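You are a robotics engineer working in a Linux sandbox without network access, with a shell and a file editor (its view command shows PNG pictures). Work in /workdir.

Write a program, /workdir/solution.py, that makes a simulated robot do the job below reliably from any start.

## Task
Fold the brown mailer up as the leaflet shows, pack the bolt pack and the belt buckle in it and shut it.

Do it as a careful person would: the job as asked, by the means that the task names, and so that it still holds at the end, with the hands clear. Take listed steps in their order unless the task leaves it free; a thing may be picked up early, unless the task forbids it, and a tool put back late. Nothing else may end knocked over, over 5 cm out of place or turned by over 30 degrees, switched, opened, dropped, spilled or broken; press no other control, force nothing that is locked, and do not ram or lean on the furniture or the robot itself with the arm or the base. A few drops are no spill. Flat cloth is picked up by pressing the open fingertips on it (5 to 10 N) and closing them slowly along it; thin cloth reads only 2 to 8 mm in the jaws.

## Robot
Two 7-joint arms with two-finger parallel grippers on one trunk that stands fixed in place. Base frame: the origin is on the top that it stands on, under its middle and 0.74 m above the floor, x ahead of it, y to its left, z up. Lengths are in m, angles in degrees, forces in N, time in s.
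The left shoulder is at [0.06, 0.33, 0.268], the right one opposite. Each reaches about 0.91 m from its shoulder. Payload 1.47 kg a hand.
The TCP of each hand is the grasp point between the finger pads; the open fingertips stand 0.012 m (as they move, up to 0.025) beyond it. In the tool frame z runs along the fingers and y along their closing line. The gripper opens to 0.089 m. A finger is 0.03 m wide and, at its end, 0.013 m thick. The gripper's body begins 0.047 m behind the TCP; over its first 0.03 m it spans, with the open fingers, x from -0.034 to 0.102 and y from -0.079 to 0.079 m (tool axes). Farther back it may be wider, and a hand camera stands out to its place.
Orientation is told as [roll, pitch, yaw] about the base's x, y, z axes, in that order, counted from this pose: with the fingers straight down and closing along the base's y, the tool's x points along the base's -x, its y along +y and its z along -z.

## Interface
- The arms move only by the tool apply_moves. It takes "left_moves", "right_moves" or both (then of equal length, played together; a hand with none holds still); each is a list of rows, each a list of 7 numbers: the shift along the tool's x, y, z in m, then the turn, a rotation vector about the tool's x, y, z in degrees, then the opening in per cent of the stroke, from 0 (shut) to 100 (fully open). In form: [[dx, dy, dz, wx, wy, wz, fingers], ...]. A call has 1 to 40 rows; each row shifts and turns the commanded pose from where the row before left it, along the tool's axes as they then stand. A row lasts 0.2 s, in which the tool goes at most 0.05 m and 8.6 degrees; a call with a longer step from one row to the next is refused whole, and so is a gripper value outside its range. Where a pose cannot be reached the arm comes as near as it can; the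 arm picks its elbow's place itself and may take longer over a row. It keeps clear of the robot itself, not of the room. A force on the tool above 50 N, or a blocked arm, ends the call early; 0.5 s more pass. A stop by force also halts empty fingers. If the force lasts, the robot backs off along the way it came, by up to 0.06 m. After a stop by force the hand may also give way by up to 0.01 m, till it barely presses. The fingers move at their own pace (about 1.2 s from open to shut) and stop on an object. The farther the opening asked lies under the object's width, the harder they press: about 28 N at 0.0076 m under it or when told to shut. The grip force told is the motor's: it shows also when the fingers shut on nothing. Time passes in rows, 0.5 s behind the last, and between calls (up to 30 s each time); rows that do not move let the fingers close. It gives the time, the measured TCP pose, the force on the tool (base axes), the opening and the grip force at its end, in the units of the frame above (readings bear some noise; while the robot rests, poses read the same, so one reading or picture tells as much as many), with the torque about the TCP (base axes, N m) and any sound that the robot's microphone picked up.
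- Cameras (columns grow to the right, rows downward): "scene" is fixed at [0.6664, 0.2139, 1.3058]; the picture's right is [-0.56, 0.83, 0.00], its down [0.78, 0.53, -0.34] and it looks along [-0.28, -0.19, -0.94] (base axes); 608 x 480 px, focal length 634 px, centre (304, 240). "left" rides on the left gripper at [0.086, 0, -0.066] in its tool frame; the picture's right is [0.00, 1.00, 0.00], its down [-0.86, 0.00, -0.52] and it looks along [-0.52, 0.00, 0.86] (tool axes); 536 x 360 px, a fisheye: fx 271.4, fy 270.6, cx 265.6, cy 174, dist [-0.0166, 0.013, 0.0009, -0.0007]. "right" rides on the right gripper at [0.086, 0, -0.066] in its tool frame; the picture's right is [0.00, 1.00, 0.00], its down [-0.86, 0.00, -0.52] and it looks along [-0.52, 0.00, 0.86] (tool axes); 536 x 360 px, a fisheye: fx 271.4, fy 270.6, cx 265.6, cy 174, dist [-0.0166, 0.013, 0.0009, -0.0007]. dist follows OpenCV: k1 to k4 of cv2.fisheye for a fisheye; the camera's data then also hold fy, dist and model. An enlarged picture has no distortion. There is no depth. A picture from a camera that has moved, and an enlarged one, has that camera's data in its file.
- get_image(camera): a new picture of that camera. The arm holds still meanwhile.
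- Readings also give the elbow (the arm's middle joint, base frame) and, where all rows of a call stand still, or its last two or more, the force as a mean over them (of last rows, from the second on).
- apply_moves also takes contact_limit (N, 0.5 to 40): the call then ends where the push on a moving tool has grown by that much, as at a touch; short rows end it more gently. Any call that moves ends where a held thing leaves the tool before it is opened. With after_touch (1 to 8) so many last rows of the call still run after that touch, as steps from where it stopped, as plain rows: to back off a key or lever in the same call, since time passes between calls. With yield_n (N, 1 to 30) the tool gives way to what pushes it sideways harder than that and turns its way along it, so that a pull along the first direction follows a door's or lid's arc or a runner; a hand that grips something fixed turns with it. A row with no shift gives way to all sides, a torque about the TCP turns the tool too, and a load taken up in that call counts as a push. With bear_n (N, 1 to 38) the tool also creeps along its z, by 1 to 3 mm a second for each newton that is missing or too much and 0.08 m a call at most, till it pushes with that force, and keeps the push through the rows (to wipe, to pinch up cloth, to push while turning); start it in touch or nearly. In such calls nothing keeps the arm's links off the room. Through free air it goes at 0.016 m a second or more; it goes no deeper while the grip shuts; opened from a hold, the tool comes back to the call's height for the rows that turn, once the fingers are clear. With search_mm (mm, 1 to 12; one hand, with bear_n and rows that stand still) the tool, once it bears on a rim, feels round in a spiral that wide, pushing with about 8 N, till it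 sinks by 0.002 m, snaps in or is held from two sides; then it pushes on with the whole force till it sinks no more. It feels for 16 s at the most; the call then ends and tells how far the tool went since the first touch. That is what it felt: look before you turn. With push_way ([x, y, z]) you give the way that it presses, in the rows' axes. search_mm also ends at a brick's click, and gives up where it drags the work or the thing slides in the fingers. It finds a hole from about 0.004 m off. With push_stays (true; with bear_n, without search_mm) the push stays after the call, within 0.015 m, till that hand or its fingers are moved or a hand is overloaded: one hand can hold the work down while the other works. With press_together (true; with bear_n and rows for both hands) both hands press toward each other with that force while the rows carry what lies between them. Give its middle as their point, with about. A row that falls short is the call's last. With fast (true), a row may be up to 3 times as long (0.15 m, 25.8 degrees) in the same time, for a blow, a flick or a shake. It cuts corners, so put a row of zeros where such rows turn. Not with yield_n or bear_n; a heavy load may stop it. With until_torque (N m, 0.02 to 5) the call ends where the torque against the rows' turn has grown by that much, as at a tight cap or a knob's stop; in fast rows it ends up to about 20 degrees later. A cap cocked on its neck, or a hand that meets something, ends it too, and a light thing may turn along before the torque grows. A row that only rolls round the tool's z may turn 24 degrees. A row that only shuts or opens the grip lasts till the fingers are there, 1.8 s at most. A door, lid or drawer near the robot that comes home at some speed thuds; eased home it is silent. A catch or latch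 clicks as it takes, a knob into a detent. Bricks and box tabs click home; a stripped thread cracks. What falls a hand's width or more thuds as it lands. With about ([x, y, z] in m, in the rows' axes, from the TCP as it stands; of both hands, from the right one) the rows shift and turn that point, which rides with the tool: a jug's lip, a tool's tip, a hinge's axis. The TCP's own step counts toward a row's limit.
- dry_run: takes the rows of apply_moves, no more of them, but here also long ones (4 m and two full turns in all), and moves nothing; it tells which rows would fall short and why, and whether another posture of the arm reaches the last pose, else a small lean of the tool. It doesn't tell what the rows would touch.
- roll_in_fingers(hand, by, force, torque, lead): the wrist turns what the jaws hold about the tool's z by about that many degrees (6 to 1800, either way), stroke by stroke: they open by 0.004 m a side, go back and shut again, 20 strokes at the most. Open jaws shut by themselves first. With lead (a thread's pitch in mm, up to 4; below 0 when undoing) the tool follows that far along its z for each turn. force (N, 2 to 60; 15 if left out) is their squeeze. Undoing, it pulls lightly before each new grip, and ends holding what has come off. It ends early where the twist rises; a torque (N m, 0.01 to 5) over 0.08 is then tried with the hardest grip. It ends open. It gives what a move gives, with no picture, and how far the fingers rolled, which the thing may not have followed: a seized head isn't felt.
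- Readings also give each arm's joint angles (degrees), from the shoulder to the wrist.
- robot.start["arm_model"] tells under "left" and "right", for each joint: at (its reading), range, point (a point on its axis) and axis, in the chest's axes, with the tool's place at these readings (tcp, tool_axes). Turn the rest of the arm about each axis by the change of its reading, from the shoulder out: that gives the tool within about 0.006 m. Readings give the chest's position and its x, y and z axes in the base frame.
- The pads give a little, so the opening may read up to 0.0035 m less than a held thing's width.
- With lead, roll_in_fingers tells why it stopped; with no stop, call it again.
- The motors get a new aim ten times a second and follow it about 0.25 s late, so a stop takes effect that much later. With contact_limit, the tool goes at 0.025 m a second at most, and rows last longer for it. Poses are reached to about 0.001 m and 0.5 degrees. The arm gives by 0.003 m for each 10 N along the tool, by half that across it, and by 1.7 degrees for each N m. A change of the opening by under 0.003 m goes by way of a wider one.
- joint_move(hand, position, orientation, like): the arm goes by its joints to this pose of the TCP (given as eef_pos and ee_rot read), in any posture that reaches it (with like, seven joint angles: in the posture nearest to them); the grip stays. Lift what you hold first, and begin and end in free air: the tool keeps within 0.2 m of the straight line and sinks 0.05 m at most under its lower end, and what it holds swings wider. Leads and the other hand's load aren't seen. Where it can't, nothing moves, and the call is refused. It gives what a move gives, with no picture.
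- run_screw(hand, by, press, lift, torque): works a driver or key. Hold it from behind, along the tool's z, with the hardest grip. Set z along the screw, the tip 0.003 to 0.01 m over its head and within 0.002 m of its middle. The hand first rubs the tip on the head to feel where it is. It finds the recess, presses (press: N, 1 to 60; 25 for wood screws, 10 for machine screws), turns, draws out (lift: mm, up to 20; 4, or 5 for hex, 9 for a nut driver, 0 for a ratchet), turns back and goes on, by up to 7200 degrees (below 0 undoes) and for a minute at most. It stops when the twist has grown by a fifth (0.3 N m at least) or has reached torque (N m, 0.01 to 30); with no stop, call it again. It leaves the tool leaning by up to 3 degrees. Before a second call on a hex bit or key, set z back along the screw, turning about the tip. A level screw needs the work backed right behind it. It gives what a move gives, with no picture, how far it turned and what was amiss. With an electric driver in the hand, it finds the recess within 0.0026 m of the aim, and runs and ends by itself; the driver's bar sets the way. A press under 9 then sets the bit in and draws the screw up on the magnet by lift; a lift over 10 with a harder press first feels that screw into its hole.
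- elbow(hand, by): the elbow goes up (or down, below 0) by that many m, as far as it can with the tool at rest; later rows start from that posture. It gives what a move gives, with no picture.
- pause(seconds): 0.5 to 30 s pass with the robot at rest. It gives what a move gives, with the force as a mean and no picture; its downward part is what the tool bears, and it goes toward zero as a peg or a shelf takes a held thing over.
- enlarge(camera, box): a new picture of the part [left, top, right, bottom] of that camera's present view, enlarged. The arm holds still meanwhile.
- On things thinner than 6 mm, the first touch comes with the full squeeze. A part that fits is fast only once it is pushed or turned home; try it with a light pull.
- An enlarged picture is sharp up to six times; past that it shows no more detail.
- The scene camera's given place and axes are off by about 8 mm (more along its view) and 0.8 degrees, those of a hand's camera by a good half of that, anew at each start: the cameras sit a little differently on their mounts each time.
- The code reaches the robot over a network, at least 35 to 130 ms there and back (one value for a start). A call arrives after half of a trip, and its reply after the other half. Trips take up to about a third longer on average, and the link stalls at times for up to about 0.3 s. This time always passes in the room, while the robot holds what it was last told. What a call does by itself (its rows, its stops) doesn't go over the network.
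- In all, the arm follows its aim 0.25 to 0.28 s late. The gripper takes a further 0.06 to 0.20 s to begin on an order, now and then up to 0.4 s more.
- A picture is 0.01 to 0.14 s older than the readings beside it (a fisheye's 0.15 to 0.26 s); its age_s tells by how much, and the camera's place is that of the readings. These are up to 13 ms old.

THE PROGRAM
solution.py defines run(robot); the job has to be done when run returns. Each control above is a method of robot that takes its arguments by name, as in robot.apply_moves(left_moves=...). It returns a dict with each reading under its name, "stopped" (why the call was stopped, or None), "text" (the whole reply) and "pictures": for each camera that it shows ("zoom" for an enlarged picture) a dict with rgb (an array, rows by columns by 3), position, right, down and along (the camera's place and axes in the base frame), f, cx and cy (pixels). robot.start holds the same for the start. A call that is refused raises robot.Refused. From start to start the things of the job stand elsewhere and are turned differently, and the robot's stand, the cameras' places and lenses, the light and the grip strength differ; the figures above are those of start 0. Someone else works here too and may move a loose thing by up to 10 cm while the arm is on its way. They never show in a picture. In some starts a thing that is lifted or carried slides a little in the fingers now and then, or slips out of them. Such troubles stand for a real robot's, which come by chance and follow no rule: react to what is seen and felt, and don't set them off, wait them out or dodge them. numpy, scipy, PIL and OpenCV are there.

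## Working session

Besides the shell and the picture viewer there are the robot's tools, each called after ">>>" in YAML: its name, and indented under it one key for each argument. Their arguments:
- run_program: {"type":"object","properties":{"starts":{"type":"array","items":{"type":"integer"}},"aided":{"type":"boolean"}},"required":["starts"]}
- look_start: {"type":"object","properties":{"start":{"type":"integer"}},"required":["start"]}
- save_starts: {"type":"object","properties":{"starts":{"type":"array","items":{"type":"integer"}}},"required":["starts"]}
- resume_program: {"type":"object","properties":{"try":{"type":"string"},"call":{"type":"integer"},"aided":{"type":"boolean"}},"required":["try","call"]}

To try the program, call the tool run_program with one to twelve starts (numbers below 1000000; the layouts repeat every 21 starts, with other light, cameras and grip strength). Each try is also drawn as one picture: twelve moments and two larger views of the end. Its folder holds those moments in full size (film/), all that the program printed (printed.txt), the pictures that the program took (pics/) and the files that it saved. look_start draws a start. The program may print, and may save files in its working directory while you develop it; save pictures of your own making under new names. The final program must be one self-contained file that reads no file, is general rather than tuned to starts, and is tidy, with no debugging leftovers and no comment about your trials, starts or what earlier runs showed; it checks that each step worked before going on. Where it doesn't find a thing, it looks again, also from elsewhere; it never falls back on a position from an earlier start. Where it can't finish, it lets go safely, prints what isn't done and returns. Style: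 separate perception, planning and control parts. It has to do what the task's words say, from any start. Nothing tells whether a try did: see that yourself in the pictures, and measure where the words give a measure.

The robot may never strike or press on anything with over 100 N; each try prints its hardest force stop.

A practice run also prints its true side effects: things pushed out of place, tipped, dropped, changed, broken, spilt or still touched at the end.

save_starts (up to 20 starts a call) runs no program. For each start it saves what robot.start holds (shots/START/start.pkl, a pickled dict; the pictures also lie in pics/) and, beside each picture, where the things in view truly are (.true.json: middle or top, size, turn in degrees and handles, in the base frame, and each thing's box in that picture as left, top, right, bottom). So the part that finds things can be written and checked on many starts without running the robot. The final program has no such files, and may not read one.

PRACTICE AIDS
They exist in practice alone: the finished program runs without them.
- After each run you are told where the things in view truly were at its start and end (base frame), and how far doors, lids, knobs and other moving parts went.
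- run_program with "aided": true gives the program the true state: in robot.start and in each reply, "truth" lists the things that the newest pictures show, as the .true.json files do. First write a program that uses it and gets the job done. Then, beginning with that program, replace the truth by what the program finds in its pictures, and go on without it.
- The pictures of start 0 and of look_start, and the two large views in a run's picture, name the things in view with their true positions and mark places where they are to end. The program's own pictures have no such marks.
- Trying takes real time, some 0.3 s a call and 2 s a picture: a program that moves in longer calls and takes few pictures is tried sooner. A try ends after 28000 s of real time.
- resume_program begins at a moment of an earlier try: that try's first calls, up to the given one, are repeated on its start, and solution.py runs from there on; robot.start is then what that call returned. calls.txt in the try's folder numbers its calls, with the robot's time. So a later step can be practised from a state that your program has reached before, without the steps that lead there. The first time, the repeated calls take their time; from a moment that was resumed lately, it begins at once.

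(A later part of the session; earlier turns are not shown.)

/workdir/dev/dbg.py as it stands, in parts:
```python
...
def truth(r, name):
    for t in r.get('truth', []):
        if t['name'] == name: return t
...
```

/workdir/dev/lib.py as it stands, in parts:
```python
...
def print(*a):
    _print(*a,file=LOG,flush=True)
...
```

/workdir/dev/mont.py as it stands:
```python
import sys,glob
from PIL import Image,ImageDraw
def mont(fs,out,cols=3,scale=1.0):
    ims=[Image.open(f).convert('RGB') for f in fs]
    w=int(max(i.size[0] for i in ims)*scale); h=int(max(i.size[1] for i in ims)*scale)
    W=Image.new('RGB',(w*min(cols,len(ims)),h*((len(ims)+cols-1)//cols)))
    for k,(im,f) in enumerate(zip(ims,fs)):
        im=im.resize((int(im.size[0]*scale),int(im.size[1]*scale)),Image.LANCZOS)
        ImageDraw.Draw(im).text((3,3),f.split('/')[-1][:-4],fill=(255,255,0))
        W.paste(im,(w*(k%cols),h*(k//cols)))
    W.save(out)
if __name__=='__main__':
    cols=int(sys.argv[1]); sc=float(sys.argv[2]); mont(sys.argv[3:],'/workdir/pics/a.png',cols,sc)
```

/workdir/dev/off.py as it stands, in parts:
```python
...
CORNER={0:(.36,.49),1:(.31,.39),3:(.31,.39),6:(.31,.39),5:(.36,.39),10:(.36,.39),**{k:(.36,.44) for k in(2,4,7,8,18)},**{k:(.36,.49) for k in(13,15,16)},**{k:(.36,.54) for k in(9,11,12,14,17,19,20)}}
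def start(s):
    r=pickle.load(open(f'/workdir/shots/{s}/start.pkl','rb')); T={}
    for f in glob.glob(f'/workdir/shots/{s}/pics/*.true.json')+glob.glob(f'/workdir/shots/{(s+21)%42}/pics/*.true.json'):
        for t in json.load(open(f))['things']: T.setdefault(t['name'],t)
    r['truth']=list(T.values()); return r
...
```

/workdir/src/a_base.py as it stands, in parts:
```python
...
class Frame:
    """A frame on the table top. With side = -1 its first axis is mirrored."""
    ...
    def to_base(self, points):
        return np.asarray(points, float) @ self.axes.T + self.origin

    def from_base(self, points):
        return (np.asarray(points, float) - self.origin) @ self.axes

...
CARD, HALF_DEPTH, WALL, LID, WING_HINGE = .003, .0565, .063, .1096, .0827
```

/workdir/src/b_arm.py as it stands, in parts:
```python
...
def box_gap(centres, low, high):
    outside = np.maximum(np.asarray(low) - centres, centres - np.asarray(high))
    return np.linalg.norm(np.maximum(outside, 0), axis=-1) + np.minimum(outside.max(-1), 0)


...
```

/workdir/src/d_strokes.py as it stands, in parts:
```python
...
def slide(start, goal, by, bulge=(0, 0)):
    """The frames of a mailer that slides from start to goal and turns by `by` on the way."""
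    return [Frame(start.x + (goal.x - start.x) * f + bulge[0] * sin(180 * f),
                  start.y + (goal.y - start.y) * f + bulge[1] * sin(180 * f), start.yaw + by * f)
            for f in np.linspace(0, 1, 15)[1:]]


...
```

View /workdir/pics/a.png

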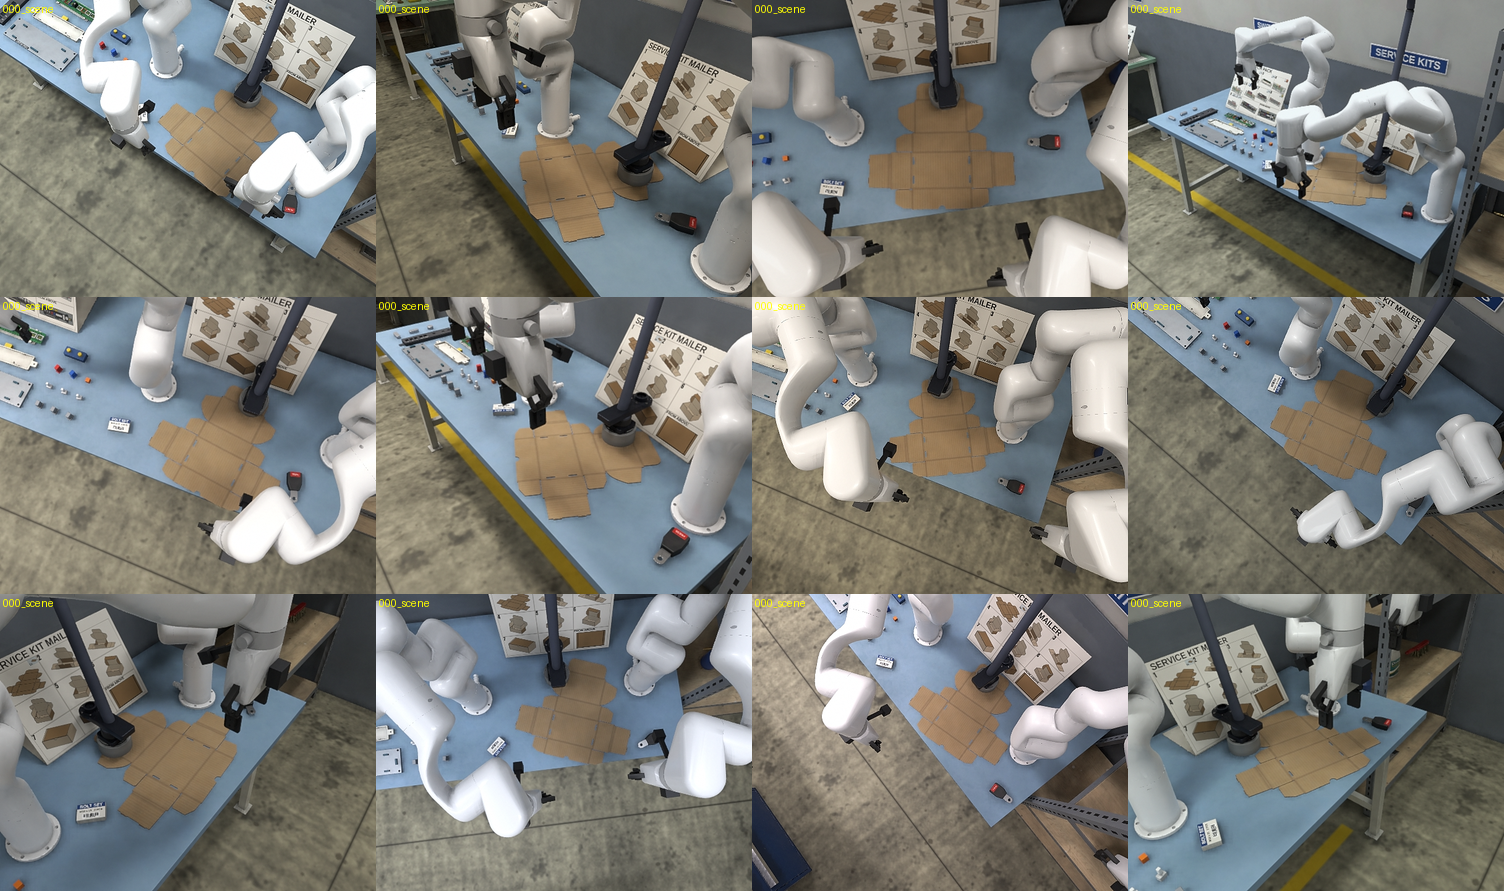

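```bash
cd /workdir; export OMP_NUM_THREADS=1 OPENBLAS_NUM_THREADS=1; python - <<'EOF'
p='/workdir/src/a_base.py'; s=open(p).read()
s+='''EAR = [(.09, .0595), (.138, .0595), (.142, .0635), (.142, .1012), (.1175, .115), (.09, .117)]
WING = [(.0827, .1225), (.0905, .124), (.103, .1305), (.117, .1425), (.1355, .168), (.1355, .2025), (.0827, .222)]
TUCK = [(.077, .229), (.077, .2645), (.0755, .272), (.071, .2786), (.0647, .283), (.057, .2845)]


def mirrored(outline, u=1, v=1):
    return [(u * a, v * b) for a, b in outline]


def both_halves(half, u=1, v=1):
    return half + mirrored(half, u, v)[::-1]


# Each panel: the panel that it hangs on, a point and the direction of that crease, and its outline in the flat blank.
PANELS = {'floor': (None, (0, 0), (1, 0), both_halves([(.0933, -.0565), (.0933, .0565)], u=-1)),
          'front': ('floor', (0, -.0565), (-1, 0), both_halves([(.09, -.0565), (.09, -.1192)], u=-1)),
          'back': ('floor', (0, .0565), (1, 0), both_halves([(.09, .0565), (.09, .1194)], u=-1)),
          'lid': ('back', (0, .1194), (1, 0), both_halves([(.0827, .1194), (.0827, .229)], u=-1)),
          'tuck': ('lid', (0, .229), (1, 0), both_halves(TUCK, u=-1))}
for s in (1, -1):
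    PANELS.update({
        ('front ear', s): ('front', (s * .09, 0), (0, -s), mirrored(EAR, s, -1)),
        ('back ear', s): ('back', (s * .09, 0), (0, -s), mirrored(EAR, s)),
        ('outer', s): ('floor', (s * .0933, 0), (0, -s), both_halves([(s * .0933, .0577), (s * .1562, .0577)], v=-1)),
        ('top', s): (('outer', s), (s * .1562, 0), (0, -s), both_halves([(s * .1562, .053), (s * .163, .053)], v=-1)),
        ('inner', s): (('top', s), (s * .163, 0), (0, -s), both_halves([(s * .163, .053), (s * .2245, .0505)], v=-1)),
        ('wing', s): ('lid', (s * WING_HINGE, 0), (0, -s), mirrored(WING, s))})
'''
open(p,'w').write(s)
EOF
cat > dev/t13.py <<'EOF'
exec(open('/workdir/dev/off.py').read())
P=np.array([(*np.array(a)+(np.array(b)-a)*f,0) for n,(_,_,_,o) in PANELS.items() if 'front' not in n for a,b in zip(o,o[1:]+o[:1]) for f in np.linspace(0,1,8)])
for s in range(21):
    r=start(s); xe,ye=CORNER[s]; m=truth(r,'brown mailer'); I=[truth(r,n) for n in('bolt pack','belt buckle')]
    B=Frame(xe-.08,m['centre'][1],m['yaw']); G=Frame(min(.29,xe-.053),-.07,-60); out=[]
    for bulge in((0,0),(.04,0),(.04,-.04),(.07,-.02)):
        W=np.concatenate([f.to_base(P) for f in slide(B,G,G.yaw-B.yaw,bulge)[2:]]); c=[]
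        for t,h in zip(I,((.035,.0225),(.049,.023))):
            q=Frame(*t['centre'][:2],t['yaw']).from_base(W); c.append(box_gap(q,(-h[0],-h[1],-1),(*h,1)).min())
        c.append(np.linalg.norm(W[:,:2],axis=1).min()-.045); out.append(' '.join('%4.0f'%(1000*x) for x in c))
    print('%2d'%s,(xe,ye),m['centre'][:2],m['yaw'],'P',I[0]['centre'][:2],I[0]['yaw'],'B',I[1]['centre'][:2],I[1]['yaw'],' | '.join(out))
print(I)
EOF
python dev/t13.py
```

```text
 0 (0.36, 0.49) [0.248, 0.014] 83.0 P [0.282, -0.283] -139.0 B [0.248, 0.325] 23.0    8   27   -4 |   10   29   20 |    3   64   20 |   10   56   38
 1 (0.31, 0.39) [0.176, -0.11] 68.0 P [0.2, -0.4] -128.0 B [0.044, 0.187] 123.0   88    5  -28 |   89   24   -5 |   65   43   -6 |   83   46   16
 2 (0.36, 0.44) [0.24, -0.045] 83.0 P [0.247, -0.382] 75.0 B [0.2, 0.281] 80.0   97    6    2 |   87   12   26 |   63   46   10 |   71   41   33
 3 (0.31, 0.39) [0.167, -0.101] 119.0 P [0.244, -0.44] -138.0 B [0.114, 0.23] 22.0   76   26  -31 |   78   43  -37 |   53   73  -42 |   65   72  -36
 4 (0.36, 0.44) [0.247, -0.045] 122.0 P [0.15, -0.432] 105.0 B [0.287, 0.335] -45.0  129   58  -38 |  142   55  -18 |  111   89  -15 |  140   74    2
 5 (0.36, 0.39) [0.247, -0.052] 83.0 P [0.245, -0.397] 102.0 B [0.228, 0.222] -164.0  107  -23    2 |  102  -18   23 |   78   17    7 |   86    7   30
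 6 (0.31, 0.39) [0.163, -0.116] 119.0 P [0.2, -0.388] 145.0 B [0.121, 0.217] -165.0   24   13  -34 |   28   28  -41 |    3   58  -32 |   20   59  -31
 7 (0.36, 0.44) [0.201, -0.053] 63.0 P [0.26, -0.307] -1.0 B [0.184, 0.317] -91.0   41   45   13 |   41   54   36 |   36   83   33 |   41   71   52
 8 (0.36, 0.44) [0.197, -0.045] 60.0 P [0.203, -0.331] -33.0 B [0.197, 0.354] -173.0   87  102   16 |   83  106   46 |   61  135   38 |   64  124   59
 9 (0.36, 0.54) [0.216, 0.113] 118.0 P [0.195, -0.317] 159.0 B [0.274, 0.394] 89.0   75   41    0 |   75   41    9 |   75   66  -11 |   75   57   11
10 (0.36, 0.39) [0.235, -0.067] 105.0 P [0.194, -0.363] 16.0 B [0.225, 0.334] -168.0   44   93  -38 |   50  101  -18 |   22  136   -9 |   48  124    4
11 (0.36, 0.54) [0.238, 0.043] 63.0 P [0.139, -0.243] 129.0 B [0.179, 0.375] -35.0   46   37   10 |   51   44   48 |   31   69   51 |   53   56   72
12 (0.36, 0.54) [0.198, 0.073] 95.0 P [0.123, -0.202] 47.0 B [0.222, 0.397] 142.0    9   59   -1 |   29   58   22 |    0   97   20 |   35   82   39
13 (0.36, 0.49) [0.225, 0.038] 70.0 P [0.26, -0.265] -48.0 B [0.306, 0.333] 110.0   -5    8   11 |   -5    0   47 |   -5   37   41 |   -5   14   64
14 (0.36, 0.54) [0.216, 0.062] 71.0 P [0.129, -0.211] -74.0 B [0.263, 0.376] 87.0   19   30    9 |   32   27   47 |   12   63   50 |   37   45   70
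15 (0.36, 0.49) [0.243, -0.012] 55.0 P [0.213, -0.369] 88.0 B [0.263, 0.324] -119.0   98   17   12 |   98   13   50 |   98   44   54 |   98   33   75
16 (0.36, 0.49) [0.212, 0.074] 106.0 P [0.29, -0.337] 127.0 B [0.251, 0.412] -76.0   54   71    1 |   54   77   22 |   54  116    1 |   54   97   22
17 (0.36, 0.54) [0.21, 0.101] 75.0 P [0.291, -0.259] -9.0 B [0.19, 0.374] -44.0  -10    3   11 |  -10    6   47 |  -10   36   48 |  -10   24   69
18 (0.36, 0.44) [0.197, -0.047] 54.0 P [0.228, -0.361] 60.0 B [0.202, 0.353] 109.0   89   73   17 |   89   78   51 |   85  102   50 |   89   96   72
19 (0.36, 0.54) [0.207, 0.083] 70.0 P [0.199, -0.289] 152.0 B [0.265, 0.358] 9.0   53   15   10 |   53   16   48 |   53   47   48 |   53   34   70Traceback (most recent call last):
  File "/workdir/dev/t13.py", line 9, in <module>
    q=Frame(*t['centre'][:2],t['yaw']).from_base(W); c.append(box_gap(q,(-h[0],-h[1],-1),(*h,1)).min())
             ~^^^^^^^^^^
TypeError: 'NoneType' object is not subscriptable
```

```bash
cd /workdir; export OMP_NUM_THREADS=1 OPENBLAS_NUM_THREADS=1
cat > dev/t14.py <<'EOF'
exec(open('/workdir/dev/off.py').read())
def proj(p,X):
    d=(X-p['position'])@np.array([p['right'],p['down'],p['along']]).T; r=np.hypot(d[:,0],d[:,1])
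    s=np.arctan2(r,d[:,2])/r if p.get('model') else 1/d[:,2]
    return d[:,:2]*s[:,None]*p['f']+[p['cx'],p['cy']]
rng=np.random.default_rng(0)
for s in range(0,40,2):
    r=start(s); xe,ye=CORNER[s%21]; m=truth(r,'brown mailer'); M=Frame(*m['centre'][:2],m['yaw']); o=[]
    for c in('scene','right','left'):
        p=r['pictures'][c]; im=cv2.blur(p['rgb'].astype(np.float32),(3,3))
        for n,X,sel in(('card',M.to_base(rng.uniform((-.09,-.1,0),(.09,.1,0),(400,3))),lambda a:a[:,0]>.12),('tab',rng.uniform((.1,-.4,0),(xe,ye,0),(900,3)),lambda a:a[:,1]>.1),('flo',rng.uniform((.6,-.5,-.74),(1.2,.5,-.74),(400,3)),lambda a:a[:,1]<0)):
            q=proj(p,X).astype(int); q=q[((q>0)&(q<im.shape[1::-1])).all(1)]; v=im[q[:,1],q[:,0]]+8; a=np.log(v[:,[0,2]]/v[:,1:2]); k=sel(a)
            o.append('%s %5.2f %5.2f %3.0f'%(n[0],*np.median(a[k],0),np.median(v[k,1])) if k.sum()>25 else ' '*17)
    print('%2d'%s,' '.join(o[:3]),'|',' '.join(o[3:6]),'|',' '.join(o[6:]))
EOF
python dev/t14.py; python dev/mont.py 3 0.8 $(for s in 0 13 19; do echo shots/$s/pics/000_right.png; done; for s in 0 13 19; do echo shots/$s/pics/000_left.png; done)
```

```text
 0 c  0.15 -0.25 144 t -0.18  0.13 173 f  0.01 -0.13 142 | c  0.13 -0.25 119 t -0.18  0.13 182 f -0.01 -0.13 135 | c  0.15 -0.24 116 t -0.17  0.14 138 f  0.01 -0.12 121
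 2 c  0.21 -0.30 112 t -0.14  0.10 116 f  0.06 -0.17 128 | c  0.22 -0.31 117                   f  0.08 -0.20 116 |                                     f  0.07 -0.18 130
 4 c  0.16 -0.27 172 t -0.16  0.12 197                   | c  0.15 -0.26 149 t -0.16  0.12 186 f  0.03 -0.17 137 | c  0.17 -0.29 160 t -0.14  0.10 181 f  0.05 -0.17 161
 6 c  0.13 -0.25 112 t -0.21  0.14 130 f -0.01 -0.13 118 | c  0.13 -0.23 126 t -0.22  0.15 151                   |                   t -0.19  0.13 132 f  0.03 -0.15 117
 8 c  0.18 -0.28 148 t -0.15  0.11 157                   | c  0.30 -0.37 136                   f  0.18 -0.25 143 | c  0.16 -0.27 138 t -0.14  0.12 169 f  0.04 -0.14 142
10 c  0.17 -0.26 123 t -0.17  0.13 130 f  0.02 -0.14 114 | c  0.15 -0.24 140 t -0.18  0.15 162 f  0.02 -0.13 105 |                                     f  0.03 -0.14 112
12 c  0.17 -0.27 123 t -0.18  0.13 125                   | c  0.20 -0.28 126 t -0.13  0.11 142 f  0.08 -0.16 119 |                                     f  0.09 -0.18 123
14 c  0.12 -0.22 123 t -0.24  0.17 132                   | c  0.26 -0.27 115 t -0.08  0.12 133 f  0.12 -0.15 103 | c  0.12 -0.22 128 t -0.20  0.17 113 f -0.01 -0.10 124
16 c  0.21 -0.24 134 t -0.13  0.14 159 f  0.07 -0.12 134 |                   t -0.20  0.19 130 f  0.01 -0.09 125 |                                     f  0.09 -0.11 124
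18 c  0.14 -0.20 132 t -0.18  0.18 169 f  0.01 -0.07 160 |                                     f  0.00 -0.10 147 | c  0.16 -0.22 126 t -0.15  0.16 161 f  0.03 -0.10 130
20 c  0.15 -0.24 144 t -0.19  0.15 153                   |                   t -0.16  0.12 150 f  0.05 -0.15 124 | c  0.14 -0.23 170 t -0.16  0.12 178 f  0.09 -0.17 145
22 c  0.19 -0.32 133                   f  0.05 -0.20 123 | c  0.18 -0.31 138                   f  0.06 -0.20 105 |                                     f  0.09 -0.21 119
24 c  0.17 -0.25 145 t -0.17  0.13 160                   | c  0.16 -0.24 127 t -0.16  0.15 152 f  0.03 -0.13 101 |                   t -0.15  0.13 163 f  0.04 -0.14 121
26 c  0.13 -0.25 145 t -0.18  0.13 169 f  0.00 -0.11 160 |                   t -0.22  0.17 208 f -0.04 -0.10 138 |                   t -0.17  0.14 187 f  0.00 -0.11 152
28 c  0.16 -0.24 114 t -0.18  0.15 116                   |                   t -0.24  0.17 124 f -0.03 -0.10 114 |                   t -0.17  0.13 139 f  0.03 -0.13 126
30 c  0.17 -0.26 110 t -0.17  0.13 140 f  0.03 -0.14 128 |                   t -0.17  0.12 148 f  0.04 -0.15 140 | c  0.17 -0.25 119 t -0.16  0.13 145 f  0.03 -0.14 126
32 c  0.18 -0.31 139 t -0.16  0.10 130                   | c  0.17 -0.30 141 t -0.17  0.10 126 f  0.04 -0.19 126 | c  0.16 -0.30 131 t -0.17  0.10 123 f  0.03 -0.18 125
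34 c  0.18 -0.32 126                   f  0.04 -0.21 115 | c  0.18 -0.30 118 t -0.16  0.10 130 f  0.04 -0.18 115 | c  0.24 -0.34 120                   f  0.11 -0.22 123
36 c  0.20 -0.27 112 t -0.15  0.12 140 f  0.06 -0.16 110 | c  0.19 -0.28  97 t -0.16  0.11 126 f  0.05 -0.17 105 | c  0.20 -0.26  93 t -0.13  0.13 137 f  0.06 -0.14 103
38 c  0.16 -0.29 117 t -0.18  0.10 127 f  0.02 -0.17 126 |                   t -0.21  0.11 138 f -0.00 -0.16 134 |                                     f  0.02 -0.16 152
```

View /workdir/pics/a.png

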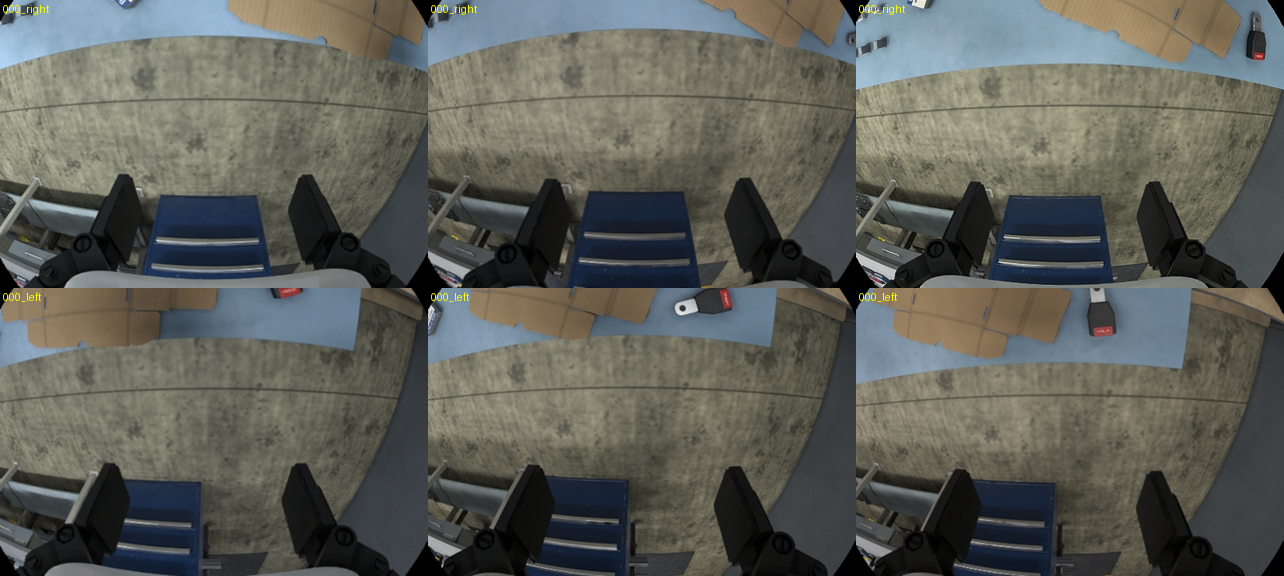

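```bash
cd /workdir && ls && ls src dev && cat src/a_base.py src/b_arm.py
```

```text
dev
pics
runs
shots
solution.py
src
start0
dev:
carve.py
dbg.py
e1.py
e10.py
e11.py
e2.py
e3.py
e4.py
e5.py
e6.py
e7.py
e8.py
e9.py
edge.py
fake.py
flt.py
kin.py
last.sh
lib.py
map.py
mk.sh
mont.py
off.py
old_strokes.py
plan.py
rect.py
s1.py
s2.py
s3.py
s4.py
s5.py
s6.py
s7.py
s8.py
t1.py
t10.py
t11.py
t12.py
t13.py
t14.py
t2.py
t3.py
t4.py
t5.py
t6.py
t7.py
t8.py
t9.py

src:
a_base.py
b_arm.py
d_strokes.py
e_control.py
f_job.py
"""Folds a roll-end mailer, packs a bolt pack and a belt buckle in it and shuts it."""
import re

import cv2
import numpy as np
from scipy import ndimage
from scipy.spatial.transform import Rotation

OTHER = {'left': 'right', 'right': 'left'}
UP = np.array([0., 0., 1.])


class Trouble(Exception):
    """A step cannot be done, or did not work."""


# ====================================================================== geometry

def sin(deg):
    return np.sin(np.radians(deg))


def cos(deg):
    return np.cos(np.radians(deg))


def unit(v):
    v = np.asarray(v, float)
    return v / np.linalg.norm(v)


def turn(axis, deg):
    return Rotation.from_rotvec(unit(axis) * np.radians(deg)).as_matrix()


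def wrap(deg):
    return (deg + 180) % 360 - 180


def bearing(azimuth, elevation):
    return np.array([cos(azimuth) * cos(elevation), sin(azimuth) * cos(elevation), sin(elevation)])


class Frame:
    """A frame on the table top. With side = -1 its first axis is mirrored."""

    def __init__(self, x, y, yaw, side=1):
        self.x, self.y, self.yaw, self.side = x, y, yaw, side
        self.origin = np.array([x, y, 0.])
        self.axes = turn(UP, yaw) * [side, 1, 1]

    def mirrored(self, side):
        return Frame(self.x, self.y, self.yaw, side)

    def to_base(self, points):
        return np.asarray(points, float) @ self.axes.T + self.origin

    def from_base(self, points):
        return (np.asarray(points, float) - self.origin) @ self.axes

    def hand(self, tip, back, camera, width=0.):
        """The hand whose fingertips flank `tip`, with its wrist towards `back` and its camera towards `camera`."""
        z = -unit(self.axes @ back)
        y = unit(np.cross(z, self.axes @ camera))
        return Hand(self.to_base(tip) - z * finger_reach(width), np.stack([np.cross(y, z), y, z], 1), width)


STROKE = 0.089
FINGERS_DOWN = np.diag([-1., 1., -1.])


def finger_reach(width):
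    """How far the fingertips stand beyond the TCP; the fingers swing on parallel links."""
    swing = (width / 2 - 0.009) / 0.055
    return 0.012 + 0.055 * (np.sqrt(1 - swing ** 2) - 0.7644)


class Hand:
    """A pose of the TCP with an opening of the fingers."""

    def __init__(self, p, R, width):
        self.p, self.R, self.width = np.asarray(p, float), R, width

    def shifted(self, by):
        return Hand(self.p + by, self.R, self.width)

    def backed(self, by):
        return self.shifted(-by * self.R[:, 2])

    def opened(self, width):
        return Hand(self.p, self.R, width)

    def flipped(self):
        return Hand(self.p, self.R * [-1, -1, 1], self.width)


def between(path, step, swing):
    """The path cut into pieces no longer than `step` and `swing`, without its first pose."""
    out = []
    for a, b in zip(path, path[1:]):
        spin = Rotation.from_matrix(a.R.T @ b.R).as_rotvec()
        n = max(1, int(np.ceil(max(np.linalg.norm(b.p - a.p) / step, np.degrees(np.linalg.norm(spin)) / swing) - 1e-6)))
        out += [Hand(a.p + (b.p - a.p) * i / n, a.R @ Rotation.from_rotvec(spin * i / n).as_matrix(), b.width)
                for i in range(1, n + 1)]
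    return out


# ====================================================================== the mailer
# Its frame: u along the front wall, v from the front wall to the lid, z up, from the middle of its floor.

U, V = np.array([1., 0., 0.]), np.array([0., 1., 0.])
CARD, HALF_DEPTH, WALL, LID, WING_HINGE = .003, .0565, .063, .1096, .0827
EAR = [(.09, .0595), (.138, .0595), (.142, .0635), (.142, .1012), (.1175, .115), (.09, .117)]
WING = [(.0827, .1225), (.0905, .124), (.103, .1305), (.117, .1425), (.1355, .168), (.1355, .2025), (.0827, .222)]
TUCK = [(.077, .229), (.077, .2645), (.0755, .272), (.071, .2786), (.0647, .283), (.057, .2845)]


def mirrored(outline, u=1, v=1):
    return [(u * a, v * b) for a, b in outline]


def both_halves(half, u=1, v=1):
    return half + mirrored(half, u, v)[::-1]


# Each panel: the panel that it hangs on, a point and the direction of that crease, and its outline in the flat blank.
PANELS = {'floor': (None, (0, 0), (1, 0), both_halves([(.0933, -.0565), (.0933, .0565)], u=-1)),
          'front': ('floor', (0, -.0565), (-1, 0), both_halves([(.09, -.0565), (.09, -.1192)], u=-1)),
          'back': ('floor', (0, .0565), (1, 0), both_halves([(.09, .0565), (.09, .1194)], u=-1)),
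          'lid': ('back', (0, .1194), (1, 0), both_halves([(.0827, .1194), (.0827, .229)], u=-1)),
          'tuck': ('lid', (0, .229), (1, 0), both_halves(TUCK, u=-1))}
for s in (1, -1):
    PANELS.update({
        ('front ear', s): ('front', (s * .09, 0), (0, -s), mirrored(EAR, s, -1)),
        ('back ear', s): ('back', (s * .09, 0), (0, -s), mirrored(EAR, s)),
        ('outer', s): ('floor', (s * .0933, 0), (0, -s), both_halves([(s * .0933, .0577), (s * .1562, .0577)], v=-1)),
        ('top', s): (('outer', s), (s * .1562, 0), (0, -s), both_halves([(s * .1562, .053), (s * .163, .053)], v=-1)),
        ('inner', s): (('top', s), (s * .163, 0), (0, -s), both_halves([(s * .163, .053), (s * .2245, .0505)], v=-1)),
        ('wing', s): ('lid', (s * WING_HINGE, 0), (0, -s), mirrored(WING, s))})


# ====================================================================== planning: the arms

# The right arm stretched upwards, from its shoulder; the left arm is its mirror image.
JOINT_POINTS = np.array([[0, 0, 0], [0, 0, 0], [0, 0, .293], [.0525, 0, .293], [-.025, 0, .6355],
                         [-.025, 0, .6355], [-.101, 0, .7325]])
TCP_POINT, TCP_AXES = np.array([-.101, 0, .8825]), np.diag([-1., -1., 1.])
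JOINT_LOW = np.array([-175, -116, -175, -3, -175, -95, -175.])
JOINT_HIGH = np.array([175, 118, 175, 181, 175, 178, 175.])
SHOULDER = {'left': np.array([.06, .33, .268]), 'right': np.array([.06, -.33, .268])}
# Spheres that cover the links (link, x, y, z, radius) and the hand (x, y, z, radius in tool axes).
LINK_SPHERES = np.array([
    [0, 0, 0, -.22, .052], [0, 0, 0, -.15, .048], [1, 0, 0, -.07, .047], [1, 0, 0, 0, .047], [1, 0, .03, 0, .047],
    [2, 0, .08, 0, .047], [2, 0, .085, .06, .042], [2, 0, .075, .11, .047], [2, 0, .03, .14, .045],
    [2, 0, 0, .17, .045], [3, 0, 0, .21, .042], [3, .025, .005, .255, .043], [3, .0525, .02, .293, .045],
    [3, .0525, -.02, .293, .045], [4, .0525, -.085, .293, .048], [4, .015, -.09, .33, .048],
    [4, -.02, -.08, .37, .048], [4, -.025, -.02, .4, .042], [4, -.025, 0, .44, .04], [4, -.025, 0, .48, .04],
    [5, -.025, -.01, .5, .04], [5, -.025, -.045, .54, .032], [5, -.025, -.058, .59, .03],
    [5, -.025, -.045, .6355, .04], [6, -.025, .015, .6355, .042], [6, -.06, .01, .6355, .042],
    [6, -.101, 0, .625, .042], [6, -.101, 0, .68, .04], [6, -.101, 0, .73, .04]])
HAND_SPHERES = np.array([
    [0, 0, -.115, .04], [0, .022, -.075, .032], [0, -.022, -.075, .032], [0, .07, -.053, .014],
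    [0, -.07, -.053, .014], [0, .055, -.07, .014], [0, -.055, -.07, .014], [.088, 0, -.07, .018],
    [.06, 0, -.095, .012], [-.058, 0, -.1, .025], [0, 0, -.03, .025], [0, 0, .005, .018]])
RADIUS = np.r_[LINK_SPHERES[:, 4], HAND_SPHERES[:, 3]]
LINK = np.r_[LINK_SPHERES[:, 0], np.full(len(HAND_SPHERES), 7)].astype(int)
FINGER = np.arange(len(LINK)) >= len(LINK) - 2


def handedness(arm):
    return -1 if arm == 'left' else 1


def chain(arm, joints):
    """Rotation and shift of each link for a batch of postures."""
    q = np.radians(np.atleast_2d(joints))
    R, t = np.empty((8, len(q), 3, 3)), np.empty((8, len(q), 3))
    R[0], t[0] = np.eye(3), SHOULDER[arm]
    for i in range(7):
        step, c, s = np.zeros((len(q), 3, 3)), np.cos(q[:, i]), np.sin(q[:, i])
        a, b, s = (0, 1, s * handedness(arm)) if i % 2 == 0 else (2, 0, s)
        step[:, a, a], step[:, b, b], step[:, b, a], step[:, a, b], step[:, 3 - a - b, 3 - a - b] = c, c, s, -s, 1
        R[i + 1] = R[i] @ step
        t[i + 1] = t[i] + (R[i] - R[i + 1]) @ JOINT_POINTS[i]
    return R, t


def tool_pose(arm, joints):
    R, t = chain(arm, joints)
    return R[7] @ TCP_POINT + t[7], R[7] @ TCP_AXES


def solve(arm, hand, joints, rounds):
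    """Least-motion inverse kinematics from a batch of postures; also tells which of them arrive."""
    q = np.array(np.atleast_2d(joints), float)
    for k in range(rounds + 1):
        R, t = chain(arm, q)
        tcp = R[7] @ TCP_POINT + t[7]
        miss = np.c_[hand.p - tcp, .3 * Rotation.from_matrix(hand.R @ (R[7] @ TCP_AXES).transpose(0, 2, 1)).as_rotvec()]
        worst = np.abs(miss).max(1)
        if k == rounds or worst.max() < 2e-4:
            return q, worst < 6e-4
        axes = np.stack([R[i][:, :, 1] if i % 2 else R[i][:, :, 2] * handedness(arm) for i in range(7)], 1)
        levers = tcp[:, None] - np.stack([R[i] @ JOINT_POINTS[i] + t[i] for i in range(7)], 1)
        J = np.concatenate([np.cross(axes, levers), .3 * axes], 2)
        dq = (J @ np.linalg.solve(J.transpose(0, 2, 1) @ J + 1e-5 * np.eye(6), miss[..., None]))[..., 0]
        dq *= np.minimum(1, .4 / (np.abs(dq).max(1, keepdims=True) + 1e-9))
        q = np.clip(q + np.degrees(dq), JOINT_LOW, JOINT_HIGH)


def spheres(arm, joints):
    R, t = chain(arm, joints)
    centres = np.vstack([LINK_SPHERES[:, 1:4] * [1, handedness(arm), 1], TCP_POINT + HAND_SPHERES[:, :3] @ TCP_AXES.T])
    return np.einsum('knij,kj->nki', R[LINK], centres) + t[LINK].transpose(1, 0, 2)


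def box_gap(centres, low, high):
    outside = np.maximum(np.asarray(low) - centres, centres - np.asarray(high))
    return np.linalg.norm(np.maximum(outside, 0), axis=-1) + np.minimum(outside.max(-1), 0)


def sphere_gap(a, radius_a, b, radius_b):
    square = (a * a).sum(-1)[:, :, None] + (b * b).sum(-1)[:, None] - 2 * a @ b.transpose(0, 2, 1)
    return (np.sqrt(np.maximum(square, 0)) - radius_a[:, None] - radius_b).min((1, 2))


class Room:
    """What the arms have to keep clear of, told from the table's front left corner."""

    def __init__(self, front, end):
        self.front, self.end = front, end
        self.fixed = [((front - .235, end + .02, -1), (front - .2, end + .06, 2)),        # shelf post
                      ((-1, end + .02, .24), (front - .2, 2, .30)),                       # shelf boards
                      ((-1, end + .02, .68), (front - .2, 2, .76)),
                      ((-1, -2, -1), (front - .68, 2, 2)),                                # wall
                      ((-1, -.25, -1), (front - .47, .25, .33)),                          # leaflets
                      ((-1, -1.2, -1), (front - .42, end - .95, .33)),
                      ((-.02, -.02, -1), (.02, .02, 1.2)), ((-.07, -.035, -1), (.075, .035, .115))]   # trunk
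        self.table = ((-1, -2, -.1), (front, end, .035))
        self.work = []

    def gap(self, arm, joints, other, working=False):
        """The least clearance in each posture. A working hand may be at the table and at the work."""
        c = spheres(arm, joints)
        moving, near = LINK >= 2, (LINK >= 3) & ((LINK < 7) | (not working))
        gaps = [(box_gap(c[:, moving], *box) - RADIUS[moving]).min(1) for box in self.fixed]
        gaps.append((box_gap(c[:, near], *self.table) - RADIUS[near]).min(1))
        body = (LINK == 7) & ~FINGER
        gaps.append((box_gap(c[:, body], (-1, -2, -.04), (self.front, self.end, -.008)) - RADIUS[body]).min(1))
        gaps += [(box_gap(frame.from_base(c[:, near]), *box) - RADIUS[near]).min(1) for frame, box in self.work]
        for a, b in ((LINK >= 5, LINK <= 2), (LINK == 7, (LINK == 3) | (LINK == 4))):
            gaps.append(sphere_gap(c[:, a], RADIUS[a], c[:, b], RADIUS[b]))
        if other is not None:
            gaps.append(sphere_gap(c[:, moving], RADIUS[moving], spheres(OTHER[arm], other), RADIUS))
        return np.min(gaps, 0)


def follow(arm, joints, path):
    """The postures along a path of the hand, for a batch of first postures."""
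    track, arrived = [], True
    for hand in [path[0]] + between(path, .04, 14):
        joints, good = solve(arm, hand, joints, 5)
        track.append(joints)
        arrived = arrived & good
    return np.array(track), arrived


def comfort(room, arm, track, other):
    """A length that grows with clearance and with the distance from joint limits and from a straight wrist or elbow."""
    gap = room.gap(arm, track.reshape(-1, 7), other, working=True).reshape(track.shape[:2]).min(0)
    slack = np.minimum(track - JOINT_LOW, JOINT_HIGH - track) + [0, 0, 0, 12, 0, 0, 0]
    slack = np.minimum(slack.min(2), np.minimum(np.abs(track[..., 5]), track[..., 3] - 15)).min(0)
    return np.minimum(np.minimum(gap, .0016 * slack), .04)


def best_postures(room, arm, paths, now, other, tries=140):
    """(comfort, index of the path, first posture) for ways to work along one of the paths, the best first."""
    seeds = np.random.default_rng(0).uniform([-90, -50, -90, 60, -170, -70, -150], [110, 80, 150, 160, 170, 130, 150], (tries, 7))
    seeds[:tries // 2, 4] *= .35
    seeds[:tries // 2, 5] = 65
    seeds[0] = now
    found = []
    for index, path in enumerate(paths):
        first, good = solve(arm, path[0], seeds, 30)
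        if good.any():
            track, good = follow(arm, first[good], path)
            track = track[:, good]
            if good.any():
                found += [(c, index, q) for c, q in zip(comfort(room, arm, track, other), track[0])]
    return sorted(found, key=lambda f: 2.5e-5 * np.linalg.norm(f[2] - now) - f[0])


def route(room, arm, start, goal, other):
    """Postures through which straight joint moves lead clear from start to goal, or None."""
    ends = np.array([start, goal])
    end_gaps = room.gap(arm, ends, other)

    def free(a, b):
        line = np.linspace(a, b, int(np.abs(b - a).max() / 3) + 3)
        tcp = tool_pose(arm, line)[0]
        chord = np.linspace(tcp[0], tcp[-1], len(tcp))
        if np.linalg.norm(tcp - chord, axis=1).max() > .17 or tcp[:, 2].min() < min(tcp[0, 2], tcp[-1, 2]) - .04:
            return False
        away = np.abs(line[:, None] - ends).max(2)
        wanted = np.minimum(.03, (end_gaps - .003 + .0005 * away).min(1))
        return bool((room.gap(arm, line, other) > wanted).all())

    rng = np.random.default_rng(0)
    trees = [[[start]], [[goal]]]
    way = [start, goal] if free(start, goal) else None
    for k in range(1500):
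        if way:
            break
        grown, far = trees[k % 2], trees[1 - k % 2]
        aim = np.clip(ends[rng.integers(2)] + rng.normal(size=7) * rng.uniform(15, 70), JOINT_LOW + 8, JOINT_HIGH - 8)
        branch = min(grown, key=lambda b: np.linalg.norm(b[-1] - aim))
        tip = branch[-1] + (aim - branch[-1]) * min(1, rng.uniform(15, 70) / np.linalg.norm(aim - branch[-1]))
        if not free(branch[-1], tip):
            continue
        grown.append(branch + [tip])
        meeting = min(far, key=lambda b: np.linalg.norm(b[-1] - tip))
        steps = list(np.linspace(tip, meeting[-1], int(np.linalg.norm(meeting[-1] - tip) / 70) + 2))
        if all(free(a, b) for a, b in zip(steps, steps[1:])):
            way = (branch + steps[:-1] + meeting[::-1])[::-1 if k % 2 else 1]
    if way is None:
        return None
    short, i = [], 0
    while i < len(way) - 1:
        i = next(j for j in range(len(way) - 1, i, -1) if j == i + 1 or free(way[i], way[j]))
        short.append(way[i])
    return short
```

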